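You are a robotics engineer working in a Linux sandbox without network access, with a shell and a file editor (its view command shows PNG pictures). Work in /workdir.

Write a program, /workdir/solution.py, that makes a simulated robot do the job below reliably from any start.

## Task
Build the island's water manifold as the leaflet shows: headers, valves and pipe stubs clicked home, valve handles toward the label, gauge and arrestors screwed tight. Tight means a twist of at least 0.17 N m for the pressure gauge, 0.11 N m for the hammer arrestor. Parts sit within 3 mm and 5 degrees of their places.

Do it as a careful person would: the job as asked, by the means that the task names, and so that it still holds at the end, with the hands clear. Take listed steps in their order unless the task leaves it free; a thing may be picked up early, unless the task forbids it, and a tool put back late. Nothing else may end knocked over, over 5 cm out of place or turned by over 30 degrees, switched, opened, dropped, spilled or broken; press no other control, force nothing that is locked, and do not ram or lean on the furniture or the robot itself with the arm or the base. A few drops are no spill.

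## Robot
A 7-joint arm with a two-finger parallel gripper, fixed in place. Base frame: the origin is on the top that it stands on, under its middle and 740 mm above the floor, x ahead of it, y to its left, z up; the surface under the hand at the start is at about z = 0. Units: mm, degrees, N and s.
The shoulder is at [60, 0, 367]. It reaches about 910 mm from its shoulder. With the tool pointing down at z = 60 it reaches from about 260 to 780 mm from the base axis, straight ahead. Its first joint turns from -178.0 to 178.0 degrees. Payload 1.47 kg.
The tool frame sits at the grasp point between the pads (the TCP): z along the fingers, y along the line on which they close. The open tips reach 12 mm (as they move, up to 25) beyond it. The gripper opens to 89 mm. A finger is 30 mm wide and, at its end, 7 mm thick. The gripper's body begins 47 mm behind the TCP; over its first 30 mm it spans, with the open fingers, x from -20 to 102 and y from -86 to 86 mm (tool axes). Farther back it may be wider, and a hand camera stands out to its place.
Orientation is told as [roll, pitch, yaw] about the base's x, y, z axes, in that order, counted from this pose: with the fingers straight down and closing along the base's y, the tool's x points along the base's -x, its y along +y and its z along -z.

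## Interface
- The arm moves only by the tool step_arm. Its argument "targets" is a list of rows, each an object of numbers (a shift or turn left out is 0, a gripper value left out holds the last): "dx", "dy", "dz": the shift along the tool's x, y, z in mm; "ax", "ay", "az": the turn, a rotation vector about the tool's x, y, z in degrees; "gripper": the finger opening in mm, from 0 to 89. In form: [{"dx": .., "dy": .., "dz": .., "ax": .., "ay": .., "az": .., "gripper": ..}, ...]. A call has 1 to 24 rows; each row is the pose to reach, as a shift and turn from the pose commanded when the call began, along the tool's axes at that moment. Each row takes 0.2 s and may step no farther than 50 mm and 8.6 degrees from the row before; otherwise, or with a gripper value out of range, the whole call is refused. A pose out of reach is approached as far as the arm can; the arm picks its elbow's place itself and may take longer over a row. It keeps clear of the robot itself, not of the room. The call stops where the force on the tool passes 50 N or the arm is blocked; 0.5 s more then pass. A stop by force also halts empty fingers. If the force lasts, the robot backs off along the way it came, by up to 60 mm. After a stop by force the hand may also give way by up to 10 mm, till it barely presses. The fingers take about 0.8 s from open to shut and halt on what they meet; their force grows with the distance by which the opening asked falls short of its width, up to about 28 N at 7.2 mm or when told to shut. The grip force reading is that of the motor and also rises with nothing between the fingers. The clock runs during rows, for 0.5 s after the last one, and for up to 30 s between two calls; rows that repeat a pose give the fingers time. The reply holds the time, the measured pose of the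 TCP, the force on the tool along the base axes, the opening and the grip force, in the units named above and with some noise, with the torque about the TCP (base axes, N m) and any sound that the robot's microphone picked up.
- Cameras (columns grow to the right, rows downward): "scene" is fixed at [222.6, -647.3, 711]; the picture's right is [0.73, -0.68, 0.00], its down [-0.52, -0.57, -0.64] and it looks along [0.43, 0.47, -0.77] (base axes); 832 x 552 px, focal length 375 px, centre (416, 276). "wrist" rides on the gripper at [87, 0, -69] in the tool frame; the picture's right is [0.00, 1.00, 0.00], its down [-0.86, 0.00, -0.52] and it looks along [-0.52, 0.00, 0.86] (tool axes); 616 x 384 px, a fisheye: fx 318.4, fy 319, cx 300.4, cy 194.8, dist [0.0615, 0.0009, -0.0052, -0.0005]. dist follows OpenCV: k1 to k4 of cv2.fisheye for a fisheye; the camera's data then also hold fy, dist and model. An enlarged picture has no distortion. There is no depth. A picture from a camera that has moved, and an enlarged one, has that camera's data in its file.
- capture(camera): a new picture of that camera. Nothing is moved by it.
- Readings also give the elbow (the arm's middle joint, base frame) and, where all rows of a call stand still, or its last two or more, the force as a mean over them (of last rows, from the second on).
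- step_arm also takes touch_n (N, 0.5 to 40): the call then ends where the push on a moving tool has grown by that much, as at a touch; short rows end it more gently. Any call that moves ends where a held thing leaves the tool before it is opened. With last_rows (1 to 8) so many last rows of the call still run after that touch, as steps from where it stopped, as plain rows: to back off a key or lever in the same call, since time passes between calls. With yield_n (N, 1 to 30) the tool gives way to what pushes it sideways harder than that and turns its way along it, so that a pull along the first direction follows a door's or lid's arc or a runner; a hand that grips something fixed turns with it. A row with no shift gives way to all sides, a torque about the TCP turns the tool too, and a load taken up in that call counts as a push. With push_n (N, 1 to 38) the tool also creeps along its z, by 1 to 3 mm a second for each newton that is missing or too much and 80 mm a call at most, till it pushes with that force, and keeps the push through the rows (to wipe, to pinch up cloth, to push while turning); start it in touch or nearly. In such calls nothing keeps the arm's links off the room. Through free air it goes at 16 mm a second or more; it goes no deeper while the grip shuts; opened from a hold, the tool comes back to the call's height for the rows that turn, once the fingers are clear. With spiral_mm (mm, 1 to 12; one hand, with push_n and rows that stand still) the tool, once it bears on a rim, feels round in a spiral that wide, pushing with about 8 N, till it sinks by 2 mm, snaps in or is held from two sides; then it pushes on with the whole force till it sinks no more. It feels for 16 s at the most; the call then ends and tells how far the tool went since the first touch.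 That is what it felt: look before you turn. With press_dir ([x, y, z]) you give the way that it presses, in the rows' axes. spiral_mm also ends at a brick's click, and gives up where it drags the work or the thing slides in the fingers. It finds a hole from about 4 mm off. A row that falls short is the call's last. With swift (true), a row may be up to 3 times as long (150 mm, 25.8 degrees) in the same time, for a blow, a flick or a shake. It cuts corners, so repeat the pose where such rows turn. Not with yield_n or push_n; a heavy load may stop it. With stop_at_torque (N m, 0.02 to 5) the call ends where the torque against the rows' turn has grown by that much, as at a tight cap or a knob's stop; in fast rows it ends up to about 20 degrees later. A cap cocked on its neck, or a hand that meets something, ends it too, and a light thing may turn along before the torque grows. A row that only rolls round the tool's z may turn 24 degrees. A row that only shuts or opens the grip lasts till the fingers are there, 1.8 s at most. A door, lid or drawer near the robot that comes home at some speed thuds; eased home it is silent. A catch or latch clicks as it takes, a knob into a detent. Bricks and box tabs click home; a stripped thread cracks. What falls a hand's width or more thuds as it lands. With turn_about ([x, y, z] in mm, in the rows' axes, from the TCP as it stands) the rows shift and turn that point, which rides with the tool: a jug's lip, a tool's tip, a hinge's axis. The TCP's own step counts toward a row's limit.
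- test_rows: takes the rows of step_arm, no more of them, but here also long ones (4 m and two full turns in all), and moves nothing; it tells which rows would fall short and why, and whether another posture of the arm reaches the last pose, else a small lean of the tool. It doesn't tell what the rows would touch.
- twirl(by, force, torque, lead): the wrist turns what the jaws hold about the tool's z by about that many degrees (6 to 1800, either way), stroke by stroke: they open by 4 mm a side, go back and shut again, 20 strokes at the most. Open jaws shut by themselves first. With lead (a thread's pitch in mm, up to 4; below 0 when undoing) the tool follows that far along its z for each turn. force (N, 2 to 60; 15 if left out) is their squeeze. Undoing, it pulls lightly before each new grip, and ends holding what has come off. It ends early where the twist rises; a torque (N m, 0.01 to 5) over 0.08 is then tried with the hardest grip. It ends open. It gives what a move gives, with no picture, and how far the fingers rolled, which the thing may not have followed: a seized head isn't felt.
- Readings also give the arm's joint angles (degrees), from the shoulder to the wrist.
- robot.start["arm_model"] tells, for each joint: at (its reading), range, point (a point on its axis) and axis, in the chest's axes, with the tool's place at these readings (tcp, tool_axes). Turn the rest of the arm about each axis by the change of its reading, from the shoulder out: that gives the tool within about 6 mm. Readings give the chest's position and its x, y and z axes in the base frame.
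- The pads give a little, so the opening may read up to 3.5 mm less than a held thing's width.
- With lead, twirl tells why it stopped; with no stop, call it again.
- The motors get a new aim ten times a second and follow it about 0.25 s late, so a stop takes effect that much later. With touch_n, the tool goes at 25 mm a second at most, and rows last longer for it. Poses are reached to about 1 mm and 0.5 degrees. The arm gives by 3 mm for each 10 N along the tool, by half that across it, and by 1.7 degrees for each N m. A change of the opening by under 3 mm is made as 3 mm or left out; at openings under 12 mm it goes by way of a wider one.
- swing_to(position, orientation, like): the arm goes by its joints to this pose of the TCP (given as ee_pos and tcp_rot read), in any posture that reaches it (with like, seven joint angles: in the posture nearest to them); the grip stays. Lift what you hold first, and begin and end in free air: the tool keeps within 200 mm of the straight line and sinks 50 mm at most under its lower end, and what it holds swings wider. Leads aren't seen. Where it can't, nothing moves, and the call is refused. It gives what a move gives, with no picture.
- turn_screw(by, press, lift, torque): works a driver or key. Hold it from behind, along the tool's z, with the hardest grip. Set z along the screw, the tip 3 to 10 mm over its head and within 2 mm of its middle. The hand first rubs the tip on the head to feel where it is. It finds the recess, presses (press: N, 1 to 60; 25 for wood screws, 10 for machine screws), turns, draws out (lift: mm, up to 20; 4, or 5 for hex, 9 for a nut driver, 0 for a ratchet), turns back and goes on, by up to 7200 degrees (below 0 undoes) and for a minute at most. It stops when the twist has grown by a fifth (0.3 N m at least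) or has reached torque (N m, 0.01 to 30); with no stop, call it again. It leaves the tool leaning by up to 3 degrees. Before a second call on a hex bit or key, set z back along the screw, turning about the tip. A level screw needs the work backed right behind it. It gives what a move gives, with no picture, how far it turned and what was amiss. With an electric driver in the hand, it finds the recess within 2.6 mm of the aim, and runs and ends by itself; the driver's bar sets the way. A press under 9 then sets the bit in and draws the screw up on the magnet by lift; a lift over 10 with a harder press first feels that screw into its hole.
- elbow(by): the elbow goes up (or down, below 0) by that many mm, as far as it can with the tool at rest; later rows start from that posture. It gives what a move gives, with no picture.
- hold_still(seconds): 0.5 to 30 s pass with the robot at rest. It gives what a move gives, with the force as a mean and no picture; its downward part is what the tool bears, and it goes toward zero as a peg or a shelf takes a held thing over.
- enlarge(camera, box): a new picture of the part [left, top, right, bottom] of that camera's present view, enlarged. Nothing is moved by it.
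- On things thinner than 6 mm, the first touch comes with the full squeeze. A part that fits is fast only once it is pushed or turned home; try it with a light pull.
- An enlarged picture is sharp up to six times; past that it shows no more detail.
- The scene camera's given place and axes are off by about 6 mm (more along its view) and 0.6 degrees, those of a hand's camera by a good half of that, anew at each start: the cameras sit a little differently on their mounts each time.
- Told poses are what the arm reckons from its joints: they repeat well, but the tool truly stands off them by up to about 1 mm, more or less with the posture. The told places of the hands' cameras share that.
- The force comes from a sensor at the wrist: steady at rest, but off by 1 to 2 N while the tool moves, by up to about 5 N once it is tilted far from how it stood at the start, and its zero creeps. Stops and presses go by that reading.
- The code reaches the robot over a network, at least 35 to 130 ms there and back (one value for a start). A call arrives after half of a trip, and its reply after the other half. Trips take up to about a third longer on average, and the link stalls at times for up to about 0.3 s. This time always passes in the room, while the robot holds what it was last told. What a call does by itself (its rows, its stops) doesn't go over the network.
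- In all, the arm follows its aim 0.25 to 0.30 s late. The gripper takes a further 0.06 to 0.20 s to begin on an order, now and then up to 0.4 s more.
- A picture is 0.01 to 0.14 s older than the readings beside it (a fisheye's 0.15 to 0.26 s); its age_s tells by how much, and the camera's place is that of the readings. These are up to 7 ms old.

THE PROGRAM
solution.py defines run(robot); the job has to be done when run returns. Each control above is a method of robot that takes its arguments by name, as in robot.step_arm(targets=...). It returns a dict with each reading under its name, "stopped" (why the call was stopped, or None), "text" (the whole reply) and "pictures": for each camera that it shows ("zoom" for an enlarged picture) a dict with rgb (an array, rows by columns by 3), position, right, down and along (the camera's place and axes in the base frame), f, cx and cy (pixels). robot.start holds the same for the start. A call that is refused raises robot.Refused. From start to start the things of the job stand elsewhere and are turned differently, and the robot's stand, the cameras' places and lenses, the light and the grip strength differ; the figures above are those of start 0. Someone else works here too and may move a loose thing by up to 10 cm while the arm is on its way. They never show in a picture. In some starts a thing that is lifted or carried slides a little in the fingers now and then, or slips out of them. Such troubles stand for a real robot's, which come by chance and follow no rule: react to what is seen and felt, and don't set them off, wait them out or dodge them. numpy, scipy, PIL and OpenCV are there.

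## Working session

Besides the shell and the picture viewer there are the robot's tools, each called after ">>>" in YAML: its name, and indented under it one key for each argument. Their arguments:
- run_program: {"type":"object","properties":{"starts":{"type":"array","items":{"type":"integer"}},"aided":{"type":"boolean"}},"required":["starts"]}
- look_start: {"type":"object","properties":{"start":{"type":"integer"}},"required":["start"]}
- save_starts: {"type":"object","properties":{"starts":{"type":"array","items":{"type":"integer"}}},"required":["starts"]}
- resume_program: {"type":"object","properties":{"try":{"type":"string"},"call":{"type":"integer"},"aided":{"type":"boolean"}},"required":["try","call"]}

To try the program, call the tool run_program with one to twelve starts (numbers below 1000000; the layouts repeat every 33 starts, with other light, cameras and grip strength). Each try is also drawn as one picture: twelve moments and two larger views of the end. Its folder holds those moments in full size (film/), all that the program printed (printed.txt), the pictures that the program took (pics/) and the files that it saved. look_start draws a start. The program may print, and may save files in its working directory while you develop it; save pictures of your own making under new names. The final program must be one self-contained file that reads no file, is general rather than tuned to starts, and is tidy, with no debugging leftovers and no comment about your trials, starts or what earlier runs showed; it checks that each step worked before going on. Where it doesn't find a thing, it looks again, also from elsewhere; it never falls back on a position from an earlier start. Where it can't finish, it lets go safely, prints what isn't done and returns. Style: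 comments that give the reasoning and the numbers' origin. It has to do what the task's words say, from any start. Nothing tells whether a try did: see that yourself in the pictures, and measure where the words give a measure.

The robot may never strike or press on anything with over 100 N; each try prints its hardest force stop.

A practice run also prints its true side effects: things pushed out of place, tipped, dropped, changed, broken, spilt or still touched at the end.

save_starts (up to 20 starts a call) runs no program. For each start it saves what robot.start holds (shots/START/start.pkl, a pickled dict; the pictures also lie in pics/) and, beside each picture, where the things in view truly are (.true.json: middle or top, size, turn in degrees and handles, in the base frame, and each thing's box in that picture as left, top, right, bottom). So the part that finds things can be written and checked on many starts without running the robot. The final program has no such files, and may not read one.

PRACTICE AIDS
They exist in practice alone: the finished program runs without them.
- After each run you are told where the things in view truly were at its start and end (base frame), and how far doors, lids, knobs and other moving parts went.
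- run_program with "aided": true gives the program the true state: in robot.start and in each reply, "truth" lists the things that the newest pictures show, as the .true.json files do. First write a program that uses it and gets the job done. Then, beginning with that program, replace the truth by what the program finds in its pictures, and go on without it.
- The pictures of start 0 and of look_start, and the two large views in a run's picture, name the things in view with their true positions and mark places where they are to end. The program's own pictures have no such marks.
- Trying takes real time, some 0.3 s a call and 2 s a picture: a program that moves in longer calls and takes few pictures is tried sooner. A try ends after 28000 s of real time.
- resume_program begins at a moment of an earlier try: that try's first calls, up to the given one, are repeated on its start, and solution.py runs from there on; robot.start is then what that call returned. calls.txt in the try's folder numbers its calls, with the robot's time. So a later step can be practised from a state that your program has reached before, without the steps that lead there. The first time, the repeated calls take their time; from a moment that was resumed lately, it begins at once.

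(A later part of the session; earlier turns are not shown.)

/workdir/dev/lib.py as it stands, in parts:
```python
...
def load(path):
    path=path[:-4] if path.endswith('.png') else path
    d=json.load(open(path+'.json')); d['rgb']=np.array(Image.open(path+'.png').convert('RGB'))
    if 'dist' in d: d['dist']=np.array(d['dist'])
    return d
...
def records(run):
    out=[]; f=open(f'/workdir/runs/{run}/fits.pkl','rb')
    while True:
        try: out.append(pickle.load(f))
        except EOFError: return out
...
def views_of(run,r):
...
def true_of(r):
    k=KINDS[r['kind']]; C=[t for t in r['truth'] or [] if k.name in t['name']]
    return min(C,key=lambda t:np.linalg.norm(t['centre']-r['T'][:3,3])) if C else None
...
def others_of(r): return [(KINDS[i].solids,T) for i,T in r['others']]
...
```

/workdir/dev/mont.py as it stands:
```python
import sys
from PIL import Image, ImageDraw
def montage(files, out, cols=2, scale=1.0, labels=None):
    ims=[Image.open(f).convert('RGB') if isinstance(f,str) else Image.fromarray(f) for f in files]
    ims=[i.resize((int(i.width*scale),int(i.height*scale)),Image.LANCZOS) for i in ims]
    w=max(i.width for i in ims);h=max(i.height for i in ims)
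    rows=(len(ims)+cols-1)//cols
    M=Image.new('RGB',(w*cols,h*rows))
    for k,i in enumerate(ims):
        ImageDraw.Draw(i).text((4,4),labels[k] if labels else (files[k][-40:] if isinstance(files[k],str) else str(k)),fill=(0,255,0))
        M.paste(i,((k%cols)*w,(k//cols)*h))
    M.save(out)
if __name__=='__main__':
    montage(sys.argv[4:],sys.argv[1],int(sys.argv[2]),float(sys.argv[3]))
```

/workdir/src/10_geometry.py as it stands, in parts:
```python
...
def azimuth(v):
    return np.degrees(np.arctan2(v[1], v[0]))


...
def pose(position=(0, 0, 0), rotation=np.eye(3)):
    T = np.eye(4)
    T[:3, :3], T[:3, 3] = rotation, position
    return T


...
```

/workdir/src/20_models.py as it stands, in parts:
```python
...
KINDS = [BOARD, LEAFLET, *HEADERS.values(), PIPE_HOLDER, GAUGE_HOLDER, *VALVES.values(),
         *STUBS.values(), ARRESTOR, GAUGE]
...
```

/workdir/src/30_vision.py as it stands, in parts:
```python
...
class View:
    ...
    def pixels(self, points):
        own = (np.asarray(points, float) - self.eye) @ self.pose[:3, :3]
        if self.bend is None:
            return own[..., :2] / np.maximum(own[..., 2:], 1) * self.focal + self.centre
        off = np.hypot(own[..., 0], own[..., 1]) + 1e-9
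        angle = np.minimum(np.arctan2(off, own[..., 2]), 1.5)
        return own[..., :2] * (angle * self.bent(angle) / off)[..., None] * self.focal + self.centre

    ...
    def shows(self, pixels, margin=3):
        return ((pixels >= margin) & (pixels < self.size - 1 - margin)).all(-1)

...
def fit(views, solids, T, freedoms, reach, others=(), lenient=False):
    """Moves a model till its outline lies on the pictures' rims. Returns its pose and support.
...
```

View /tmp/a.png

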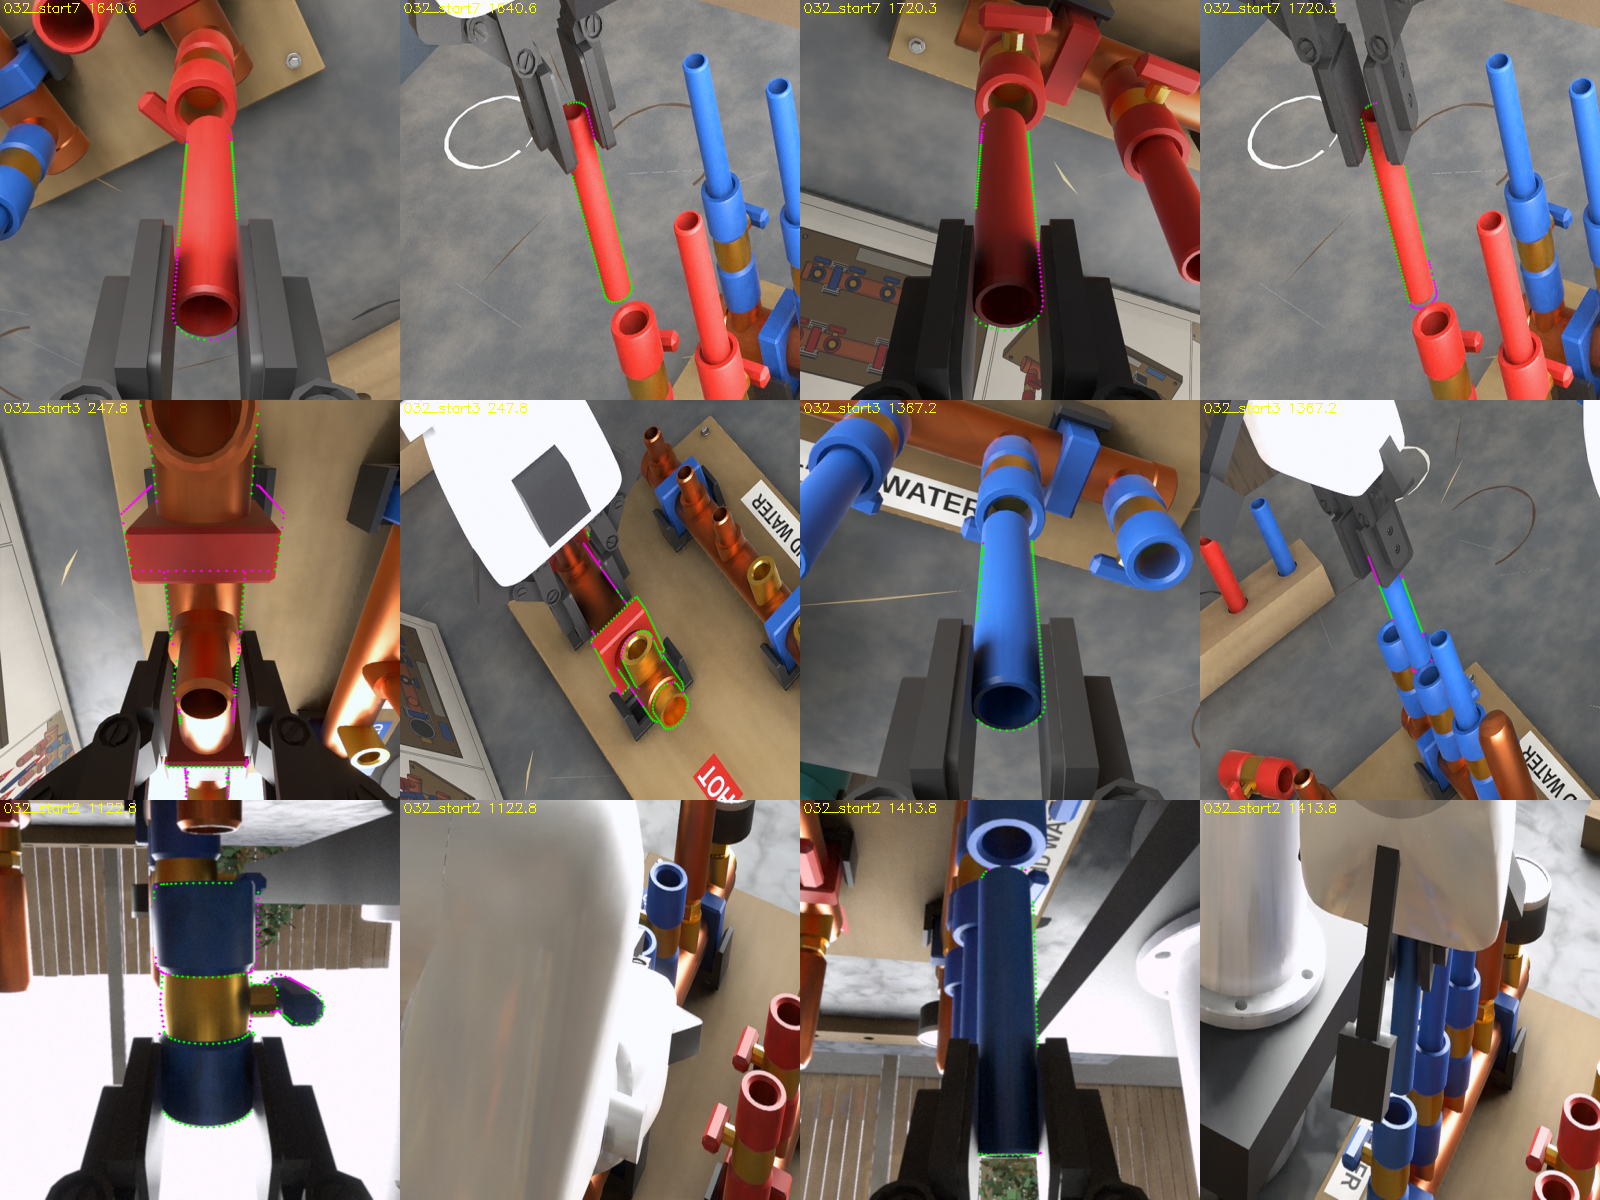

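```bash
cd /workdir && export OMP_NUM_THREADS=1 OPENBLAS_NUM_THREADS=1; cat > /tmp/t.py <<'E'
from lib import *
for run,t in (('032_start7',1640.6),('032_start7',1720.3),('032_start7',1272.2),('032_start3',1367.2),('032_start2',1269.2),('032_start1',957.7)):
    r=min((r for r in records(run) if r['tag']=='hold'),key=lambda r:abs(r['t']-t)); v=views_of(run,r)[1]; k0=KINDS[r['kind']]
    print(run,t,[ (x['centre'],x['tilt']) for x in r['truth'] if k0.name in x['name'] and np.linalg.norm(x['centre']-r['T'][:3,3])<20], 'nom',r['T'][:3,3],'fit',r['fitted'][:3,3])
    O=others_of(r); R,D=v.pose[:3,0],v.pose[:3,1]
    for i,(ki,T) in enumerate(r['others']):
        k=KINDS[ki]
        if k.name in('stub','valve','header','board') and v.shows(v.pixels(T[:3,3]),-100):
            F,m=fit([v],k.solids,T,[(R,None,4),(D,None,4)],5,O[:i]+O[i+1:]+[(k0.solids,r['fitted'])])
            if m>.5: print('   ',k,T[:3,3].round(),round(m,2),'right,down',((F-T)[:3,3]@np.c_[R,D]).round(1))
E
dev/py /tmp/t.py
```

```text
032_start7 1640.6 [([426.0, 21.0, 177.0], 1), ([426.0, 21.0, 177.0], 1)] nom [425.1  23.1 177. ] fit [428.2  18.4 175.3]
    blue valve [354. -48.  93.] 0.86 right,down [-1.2 -1. ]
    red valve [383.  65.  93.] 0.96 right,down [-1.1 -1. ]
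    red valve [425.  23.  93.] 0.67 right,down [-0.9 -0.5]
    blue stub [311.  -6. 143.] 0.77 right,down [-1.1 -0.6]
    blue stub [354. -48. 143.] 0.98 right,down [-0.9 -0.7]
    red stub [383.  65. 143.] 0.99 right,down [-0.7 -0.1]
032_start7 1720.3 [([426.0, 22.0, 177.0], 2), ([426.0, 22.0, 177.0], 2)] nom [425.9  23.1 177.1] fit [427.8  24.3 177.4]
    blue valve [354. -48.  93.] 0.87 right,down [-1.2 -1. ]
    red valve [383.  65.  93.] 0.93 right,down [-1.2 -1. ]
    red valve [425.  23.  93.] 0.7 right,down [-1.9 -0.2]
    blue stub [311.  -6. 143.] 0.77 right,down [-1.1 -0.6]
    blue stub [354. -48. 143.] 0.98 right,down [-0.9 -0.7]
    red stub [383.  65. 143.] 0.99 right,down [-0.9 -0.1]
032_start7 1272.2 [([421.0, 17.0, 128.0], 1), ([421.0, 17.0, 128.0], 1)] nom [424.7  23.  127. ] fit [425.7  23.  127.3]
    red header [358.  89.  42.] 0.77 right,down [-1.1  0.8]
    blue valve [311.  -6.  93.] 0.9 right,down [-0.9 -0.8]
    blue valve [354. -48.  93.] 0.91 right,down [-1.2 -1.1]
    red valve [383.  65.  93.] 0.86 right,down [-0.8 -0.7]
032_start3 1367.2 [([217.0, -273.0, 177.0], 1), ([217.0, -273.0, 177.0], 1)] nom [ 216.3 -273.8  177. ] fit [ 218.7 -272.1  176.6]
    blue header [ 217. -203.   42.] 0.79 right,down [-0.4  0.1]
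    blue valve [ 217. -334.   93.] 0.85 right,down [-1.2 -1. ]
    blue valve [ 217. -274.   93.] 0.76 right,down [-0.8 -0.9]
    blue valve [ 217. -214.   93.] 0.91 right,down [-0.2 -0.9]
    blue stub [ 217. -214.  143.] 0.92 right,down [ 0.4 -0.8]
032_start2 1269.2 [([214.0, 36.0, 179.0], 0), ([214.0, 36.0, 179.0], 0)] nom [215.2  36.2 176.9] fit [214.9  36.1 177.6]
    blue header [215.  47.  42.] 0.78 right,down [ 0.5 -0.5]
    blue valve [215.  36.  93.] 0.73 right,down [ 0.3 -1. ]
    blue valve [215. -24.  93.] 0.71 right,down [ 0.2 -1.3]
032_start1 957.7 [([306.0, -182.0, 128.0], 1), ([306.0, -182.0, 128.0], 1)] nom [ 314.5 -183.9  127.5] fit [ 314.2 -184.1  127.8]
    red valve [ 314. -124.   93.] 0.82 right,down [ 1.6 -0.6]
    red header [315. -90.  42.] 0.51 right,down [ 0.8 -0.5]
```

```bash
cd /workdir && grep -h -e '^board' -e '^calib' runs/03[12]_start*/log.txt runs/030*/log.txt -H | grep -v calib | sed 's/.*mount.*board/board/' | cut -c1-110; grep -H '^calib' runs/032*/log.txt | cut -c6-100; python3 - <<'E'
import json
for s in (0,1,2,3,5,7):
    d=json.load(open(f'/workdir/shots/{s}/pics/000_scene.true.json')); c=json.load(open(f'/workdir/shots/{s}/pics/000_scene.json'))
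    print(s,[(t['name'],t['centre'],t['yaw'],t['foot_top_z']) for t in d['things'] if 'board' in t['name']],c['position'],[k for k in d if k!='things'])
E
dev/lg 032_start3 | grep -e 'insert' -e spiral -e 'pushed' | cut -c1-130 | head -30
```

```text
runs/031_start0/log.txt:board candidate [ 254.5 -111.4   17.6] [-0. -0.  1.] 0.77 0.93
runs/031_start0/log.txt:board candidate [ 286.2 -111.7   18. ] [ 0. -0.  1.] 0.30 0.38
runs/031_start0/log.txt:board candidate [ 254.7 -111.4   17.8] [-0. -0.  1.] 0.77 0.93
runs/031_start5/log.txt:board candidate [260.6 -61.3  17.6] [-0. -0.  1.] 0.57 0.90
runs/031_start5/log.txt:board candidate [260.8 -61.3  17.8] [-0. -0.  1.] 0.56 0.90
runs/031_start5/log.txt:board candidate [258.6  43.5  17.8] [-0. -0.  1.] 0.23 0.28
runs/031_start7/log.txt:board candidate [292.9  67.6  17.6] [-0.  0.  1.] 0.93 0.96
runs/031_start7/log.txt:board candidate [216.3 143.6  17.9] [-0. -0.  1.] 0.46 0.54
runs/031_start7/log.txt:board candidate [292.8  67.6  17.5] [-0.  0.  1.] 0.93 0.96
runs/032_start1/log.txt:board candidate [257.1 -59.8  18. ] [-0.  0.  1.] 0.78 0.93
runs/032_start1/log.txt:board candidate [ 196.8 -146.    18. ] [-0. -0.  1.] 0.09 0.18
runs/032_start1/log.txt:board candidate [ 366.7 -150.6   18. ] [ 0. -0.  1.] 0.09 0.33
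runs/032_start1/log.txt:board [254.4 -59.5  18. ] -90.04 grey [100. 103.  97.] [ 99. 102.  99.]
runs/032_start2/log.txt:board candidate [255.5  38.8  17.8] [-0.  0.  1.] 0.79 0.95
runs/032_start2/log.txt:board candidate [287.6 136.3  18.1] [0. 0. 1.] 0.20 0.40
runs/032_start2/log.txt:board candidate [254.7 -45.8  17.6] [-0.  0.  1.] 0.23 0.31
runs/032_start2/log.txt:board [255.5  41.4  17.6] -89.99 grey [ 99. 102.  98.] [102. 101.  96.]
runs/032_start3/log.txt:board candidate [ 258.7 -210.6   18.1] [-0.  0.  1.] 0.88 0.97
runs/032_start3/log.txt:board candidate [ 291.5 -209.6   18.3] [0. 0. 1.] 0.29 0.40
runs/032_start3/log.txt:board candidate [ 258.6 -210.7   17.9] [-0.  0.  1.] 0.89 0.97
runs/032_start3/log.txt:board [ 257.  -208.8   18.1] -90.02 grey [106. 101.  93.] [102. 102.  96.]
runs/032_start7/log.txt:board candidate [293.   67.6  17.6] [-0.  0.  1.] 0.92 0.96
runs/032_start7/log.txt:board candidate [216.7 143.7  18. ] [-0. -0.  1.] 0.45 0.54
runs/032_start7/log.txt:board candidate [240.4 159.6  18. ] [ 0. -0.  1.] 0.21 0.43
runs/032_start7/log.txt:board [294.3  68.5  17.8] -44.98 grey [ 99. 101. 100.] [102. 101.  97.]
runs/030_start0/log.txt:board candidate [ 254.4 -111.5   17.5] [-0. -0.  1.] 0.77 0.94
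runs/030_start0/log.txt:board candidate [ 285.4 -111.8   18.1] [ 0. -0.  1.] 0.29 0.39
runs/030_start0/log.txt:board candidate [ 254.5 -111.4   17.8] [-0. -0.  1.] 0.76 0.94
032_start1/log.txt:calibrated 0.78 [0.1 0.2 3.1] [ 1.  -5.2 -0.1] [254.6 -59.7  17.5]
032_start1/log.txt:calibrated 0.83 [-0.8  0.9  1.2] [ 2.2 -3.2  0.2] [254.4 -59.5  18. ]
032_start2/log.txt:calibrated 0.71 [1.6 1.7 2.1] [ 1.6 -4.8  5.2] [255.3  40.9  17.9]
032_start2/log.txt:calibrated 0.75 [-0.3 -0.4  0.1] [ 0.8 -0.9  3.5] [255.5  41.4  17.6]
032_start3/log.txt:calibrated 0.78 [-2.9 -0.3  2.4] [-2.2  1.6  3.5] [ 257.8 -209.5   17.5]
032_start3/log.txt:calibrated 0.85 [-3.2  0.7  1.8] [-0.9  1.   3.9] [ 257.  -208.8   18.1]
032_start7/log.txt:calibrated 0.80 [ 1.9  1.2 -0.8] [0.9 1.1 1.8] [294.9  67.9  17.1]
032_start7/log.txt:calibrated 0.87 [ 1.8 -0.2 -0.7] [1.2 0.6 0.3] [294.3  68.5  17.8]
0 [] [222.6, -647.3, 711.0] ['time_s']
1 [] [223.1, 498.1, 550.9] ['time_s']
2 [] [397.6, -645.9, 552.2] ['time_s']
3 [] [396.6, 497.5, 711.5] ['time_s']
5 [] [399.0, 496.6, 710.9] ['time_s']
7 [] [398.3, 646.6, 551.7] ['time_s']
  insert blue header of 21 F [-0.4  0.5  0.1] d=[-0.1  0.4 12.7] r=[ 0.1  0.1 -0.1] tilt 11.25
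  pushed d=[-0.9  1.1  1.6] r=[ 0.1 -0.5 -0. ] 0
  insert red header of 21 F [ 0.1 -0.   0.2] d=[-0.   0.2 13.4] r=[-0.2 -0.  -0.2] tilt 2.36
  pushed d=[-1.4  3.1  4.5] r=[-0.6 -0.5 -0.2] 0
  insert gauge of 8 F [-0.7  0.6  0.8] d=[-0.4 -0.1  4.7] r=[ 0.2 -0.1  0.1] tilt 32.37
   ! 535.50 step_arm {'push_n': 10, 'spiral_mm': 4} {'stopped': 'stopped in row 3: it sank and bears again, or is held from two si
  spiralled F [-1.4  1.4  7.4] d=[-1.5 -1.7 -0.3] r=[0.8 0.7 0.2]
  insert arrestor of 8 F [-1.7 -2.3  0.8] d=[-0.9 -1.2  0.6] r=[ 0.1  0.2 -0.1] tilt 49.83
  insert blue valve of 20 F [0.1 0.1 0.2] d=[ 0.  -0.2 14.3] r=[ 0.  -0.2  0.1] tilt 59.34
  pushed d=[-0.9  2.6  5.5] r=[ 0.5 -0.5 -0. ] 0
  insert blue valve of 20 F [-0.2 -0.5  0.8] d=[-0.1 -0.2 14. ] r=[-0.1 -0.1  0.2] tilt 59.55
  pushed d=[-1.1  2.7  7.3] r=[ 0.2 -0.8  0.3] 0
  insert blue valve of 20 F [ 0.7 -2.2  1.1] d=[-0.5  0.1 15. ] r=[-0.4 -0.1 -0.3] tilt 59.84
  pushed d=[-0.9  4.   8.3] r=[-0.2 -0.5 -0.2] 0
  insert blue stub of 20 F [ 0.2 -0.2 -0. ] d=[-0.2 -1.5 17.3] r=[ 0.  -0.2  0. ] tilt 20.07
  spiralled F [-0.9 -1.1  7.1] d=[-0.4 -1.3 -0.2] r=[-0.2 -0.3 -0.8]
  pushed d=[-0.9 -1.3 -0.4] r=[-0.4 -0.5 -0.1] 0
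  insert blue stub of 20 F [-0.1  0.2 -0.2] d=[-0.2 -0.3  4.2] r=[ 0.1 -0.  -0.2] tilt 0.89
  pushed d=[-0.9  0.4 -0.2] r=[-0.3 -0.5 -0.2] 1
  insert blue stub of 20 F [ 0.5 -0.6  0.9] d=[-0.3 -0.1 19.4] r=[-0.1 -0.1 -0.1] tilt 1.04
  spiralled F [ 0.9 -0.5  8.1] d=[-4.2 -0.1 17.7] r=[-0.5 -0.7 -1.4]
  insert blue stub of 20 F [ 0.  -0.5  0.4] d=[-0.2 -0.3  3.9] r=[0.  0.  0.1] tilt 0.04
  pushed d=[-0.3  0.5  0.1] r=[-0.8 -0.2  0.1] 1
```

```bash
cd /workdir && export OMP_NUM_THREADS=1 OPENBLAS_NUM_THREADS=1; cat > /tmp/t.py <<'E'
from lib import *
for run in ('032_start7','032_start2','032_start3'):
    last={}; print(run)
    for r in records(run):
        k=KINDS[r['kind']]
        if r['tag']=='measure' and k.name=='valve':
            t=true_of(r); print('  measure',r['t'],k,r['T'][:2,3].round(),'err',round((azimuth(r['fitted'][:3,0])-t['yaw'])%360-180,1),'true',t['yaw'],round(r['met'],2),len(r['views']))
        for t in r['truth'] or []:
            if 'valve' in t['name'] and abs(t['centre'][2]-93)<1.5:
                key=(t['name'],round((t['centre'][1]+ (0 if run[-1]!='7' else 12))/55))
                if key in last and abs(last[key][0]-t['yaw'])>1: print('     turned',t['name'],t['centre'],last[key],'->',t['yaw'],r['t'])
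                last[key]=(t['yaw'],r['t'])
E
dev/py /tmp/t.py
```

```text
032_start7
  measure 844.5 blue valve [269.  37.] err 89.0 true -44.0 0.79 1
  measure 942.6 blue valve [311.  -6.] err 88.3 true -41.0 0.78 1
  measure 970.1 blue valve [311.  -6.] err 90.2 true -44.0 0.86 1
     turned blue valve [306.0, -12.0, 93.0] (-41.0, 942.6) -> -44.0 970.1
  measure 1052.0 blue valve [354. -48.] err 88.1 true -45.0 0.82 1
  measure 1154.4 red valve [383.  65.] err 90.1 true -44.0 0.75 1
  measure 1325.7 red valve [425.  23.] err 72.8 true -26.0 0.68 1
     turned blue valve [305.0, -12.0, 93.0] (-44.0, 1422.6) -> -52.0 1465.4
     turned red valve [421.0, 15.0, 93.0] (-26.0, 1640.6) -> -28.0 1674.3
032_start2
  measure 791.3 red valve [316. -24.] err 90.2 true -90.0 0.84 1
  measure 867.0 red valve [316. -84.] err 89.2 true -90.0 0.84 1
  measure 974.1 blue valve [215.  36.] err 89.4 true -89.0 0.7 1
  measure 1076.6 blue valve [215. -24.] err 89.4 true -90.0 0.77 1
  measure 1183.6 blue valve [215. -84.] err 85.4 true -83.0 0.73 1
  measure 1210.0 blue valve [215. -84.] err 90.3 true -85.0 0.78 1
     turned blue valve [207.0, -86.0, 93.0] (-83.0, 1183.6) -> -85.0 1210.0
  measure 1233.5 blue valve [215. -84.] err 90.7 true -90.0 0.74 1
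     turned blue valve [207.0, -85.0, 93.0] (-85.0, 1210.0) -> -90.0 1233.5
     turned blue valve [207.0, -24.0, 93.0] (-90.0, 1334.1) -> -98.0 1376.7
032_start3
  measure 888.3 blue valve [ 217. -214.] err 89.4 true -91.0 0.8 1
  measure 984.0 blue valve [ 217. -274.] err 89.9 true -91.0 0.81 1
  measure 1207.8 blue valve [ 217. -334.] err 90.2 true -91.0 0.86 1
     turned blue valve [207.0, -214.0, 93.0] (-91.0, 1258.3) -> -98.0 1329.3
```

```bash
cd /workdir && f(){ dev/lg $1 | awk -v a="$2" -v b="$3" '/^plan/{t=$NF+0} t>=a&&t<b' | grep -v -e 'push \[' -e pick -e gripped -e measure| cut -c1-140; }; f 032_start2 1290 1350; f 032_start7 1380 1440; f 032_start3 1215 1290; echo; dev/lg 032_start2 | grep -c rocked;  for r in 7 2 1 3; do dev/lg 032_start$r | grep -e 'insert' -e pushed -e pressed -e rocked | awk '/insert/{printf "\n%s %s:",$2,$3} /pushed/{printf " g%s",$NF} /rocked/{printf " r"} /pressed/{printf " p%s",$NF}' | tr '\n' ';' | sed 's/blue/b/g;s/red/r/g'; echo; done
```

```text
plan blue stub [ 344. -375.   48.] 0.91 t 1302.70
  hold blue stub still 91.41 0.85 d=[ 1.7 -0.5  0.4] r=[-0.5 -1.3 -0. ]
  insert blue stub of 20 F [ 0.  -0.3  0.2] d=[ 0.3 -0.4 17.7] r=[ 0.  -0.1  0. ] tilt 35.81
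  spiralled F [-0.4 -1.   7.1] d=[-0.4 -1.   0.4] r=[-0.  -0.3 -0.8]
   ! 1362.10 step_arm  {'heard': 'snap'}
  pushed d=[-0.9 -1.  -1.2] r=[ 0.1 -0.3  0.2] 1
DONE blue stub t 1376.70 cpu 145.84
plan blue stub [ 632.5 -234.4   48. ] 0.69 t 1396.40
  hold blue stub still 155.37 0.90 d=[-0.4  1.1 -0.3] r=[0.3 0.1 0. ]
  insert blue stub of 20 F [-0.2 -0.5  0.8] d=[ 0.6 -0.2 17.7] r=[0.1 0.2 0.1] tilt 19.95
  spiralled F [-0.1 -0.3  7.3] d=[ 1.5 -1.2  0.2] r=[0.4 0.2 0.2]
   ! 1450.00 step_arm  {'heard': 'snap'}
  pushed d=[ 0.9 -1.3 -1. ] r=[ 0.3 -0.2  0.2] 1
DONE blue stub t 1465.40 cpu 156.75
plan blue stub [ 321.7 -624.1   48. ] 0.69 t 1224.20
  hold blue stub still 114.96 0.77 d=[0.9 1.2 0.1] r=[ 0.  -0.4  0. ]
  insert blue stub of 20 F [ 0.2 -0.2 -0. ] d=[-0.2 -1.5 17.3] r=[ 0.  -0.2  0. ] tilt 20.07
  spiralled F [-0.9 -1.1  7.1] d=[-0.4 -1.3 -0.2] r=[-0.2 -0.3 -0.8]
  pushed d=[-0.9 -1.3 -0.4] r=[-0.4 -0.5 -0.1] 0
  touch d=[ 0.4 -0.3  1.3] r=[ 0.1 -0.2 -0. ] [ 0.2 -0.   0.4] tilt 0.00 w 0.00
   ! 1317.80 step_arm  {'heard': 'snap'}
  pressed d=[-0.2 -0.3 -0.2] r=[-0.9 -0.8 -0. ] [-0.7  1.9 31.3] 1
DONE blue stub t 1329.30 cpu 166.39

0
;b header: g0 p1;r header: g1;gauge of:;arrestor of:;arrestor of:;b valve: g1;b valve: g0 p1;b valve: g0 p1;r valve: g0 p1;r valve: g0 p1;b stub: g1;b stub: g1;b stub: g0 p1;r stub: g1;r stub:;r stub: g1
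;r header: g1;b header: g1;gauge of:;arrestor of:;arrestor of:;r valve: g0 p1;r valve: g1;b valve: g0 p1;b valve: g0 p1;b valve: g0 p1;b stub: g1;b stub: g1;b stub: g1;r stub: g1;r stub: g1
;r header: g1;b header: g0 r p0 r r r p0 r p0 r p0 r p0 r p0 r r r p0;arrestor of:;r valve: g0 p1;r valve: g0 p1;r stub: g1;r stub: g1
;b header: g0 p1;r header: g0 r r r p0;gauge of:;arrestor of:;b valve: g0 p1;b valve: g0 p1;b valve: g0 p1;b stub: g0 p1;b stub: g1;b stub:;b stub: g1
```

```bash
cd /workdir && export OMP_NUM_THREADS=1 OPENBLAS_NUM_THREADS=1; cat > /tmp/t.py <<'E'
from lib import *
for run in ('032_start7','032_start2','032_start3'):
    for r in records(run):
        k=KINDS[r['kind']]
        if r['tag']=='measure' and k.name in('gauge','arrestor'):
            t=true_of(r); print(run,r['t'],k,'nom',r['T'][:3,3].round(1),'fit',r['fitted'][:3,3].round(1),t['centre'],t['tilt'],round(r['met'],2))
E
dev/py /tmp/t.py; dev/lg 032_start2 | sed -n '/insert gauge/,/DONE/p' | grep -e stroke -e turning | cut -c1-70 | awk 'NR<4||NR%3==0' | tail -12; dev/lg 032_start7 | sed -n '/insert arrestor/,/DONE/p' | grep -e stroke | cut -c1-70 | tail -7
```

```text
032_start7 381.8 gauge nom [178.5 127.2  89.3] fit [180.1 127.3  92.9] [178.0, 126.0, 90.0] 0 0.96
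032_start7 546.5 arrestor nom [228.   77.7 112.8] fit [228.9  77.8 113. ] [228.0, 77.0, 113.0] 0 0.95
032_start7 691.0 arrestor nom [299.  148.8 112.8] fit [298.7 147.6 112.9] [298.0, 147.0, 113.0] 0 0.81
032_start2 288.2 gauge nom [215.  164.   89.1] fit [215.4 164.9  87.8] [215.0, 163.0, 90.0] 0 0.85
032_start2 469.4 arrestor nom [215.1  94.  112.6] fit [215.2  92.8 112.4] [215.0, 93.0, 113.0] 0 0.93
032_start2 609.1 arrestor nom [315.6  94.2 112.6] fit [314.9  93.3 113.2] [315.0, 93.0, 113.0] 0 0.97
032_start3 548.9 gauge nom [216.6 -85.5  89.6] fit [215.5 -85.4  88.2] [214.0, -87.0, 90.0] 0 0.63
032_start3 698.0 arrestor nom [ 216.6 -155.5  113.1] fit [ 216.4 -156.3  112.4] [215.0, -157.0, 113.0] 0 0.9
  turning gauge 150 [-16.  17.  75. 152. 144. -28. -74.]
  stroke 150 0.03 F [ 2.2 -4.6  4.8] z -0.17
  stroke 300 0.05 F [ 4.  -2.6  3.9] z -0.87
  stroke 751 0.05 F [ 4.1 -0.3  1.7] z -0.07
  stroke 1082 -0.23 F [-0.1 -1.4  0.2] z -0.77
  stroke 1090 0.30 F [-0.3 -0.6  0.1] z -0.87
  stroke 600 0.01 F [ 1.6 -5.8  0.6] z -0.87
  stroke 750 0.01 F [ 1.6 -4.2  1.1] z -0.77
  stroke 900 0.02 F [-4.5 -5.4  4. ] z -1.07
  stroke 1050 0.01 F [-0.6 -3.9  1.3] z -1.17
  stroke 1070 -0.08 F [-0.  -0.4  0.3] z -0.27
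  stroke 1072 0.18 F [ 0.1 -1.1  0.3] z -0.37
  stroke 1075 0.20 F [ 0.4 -0.1  0.2] z -0.37
```

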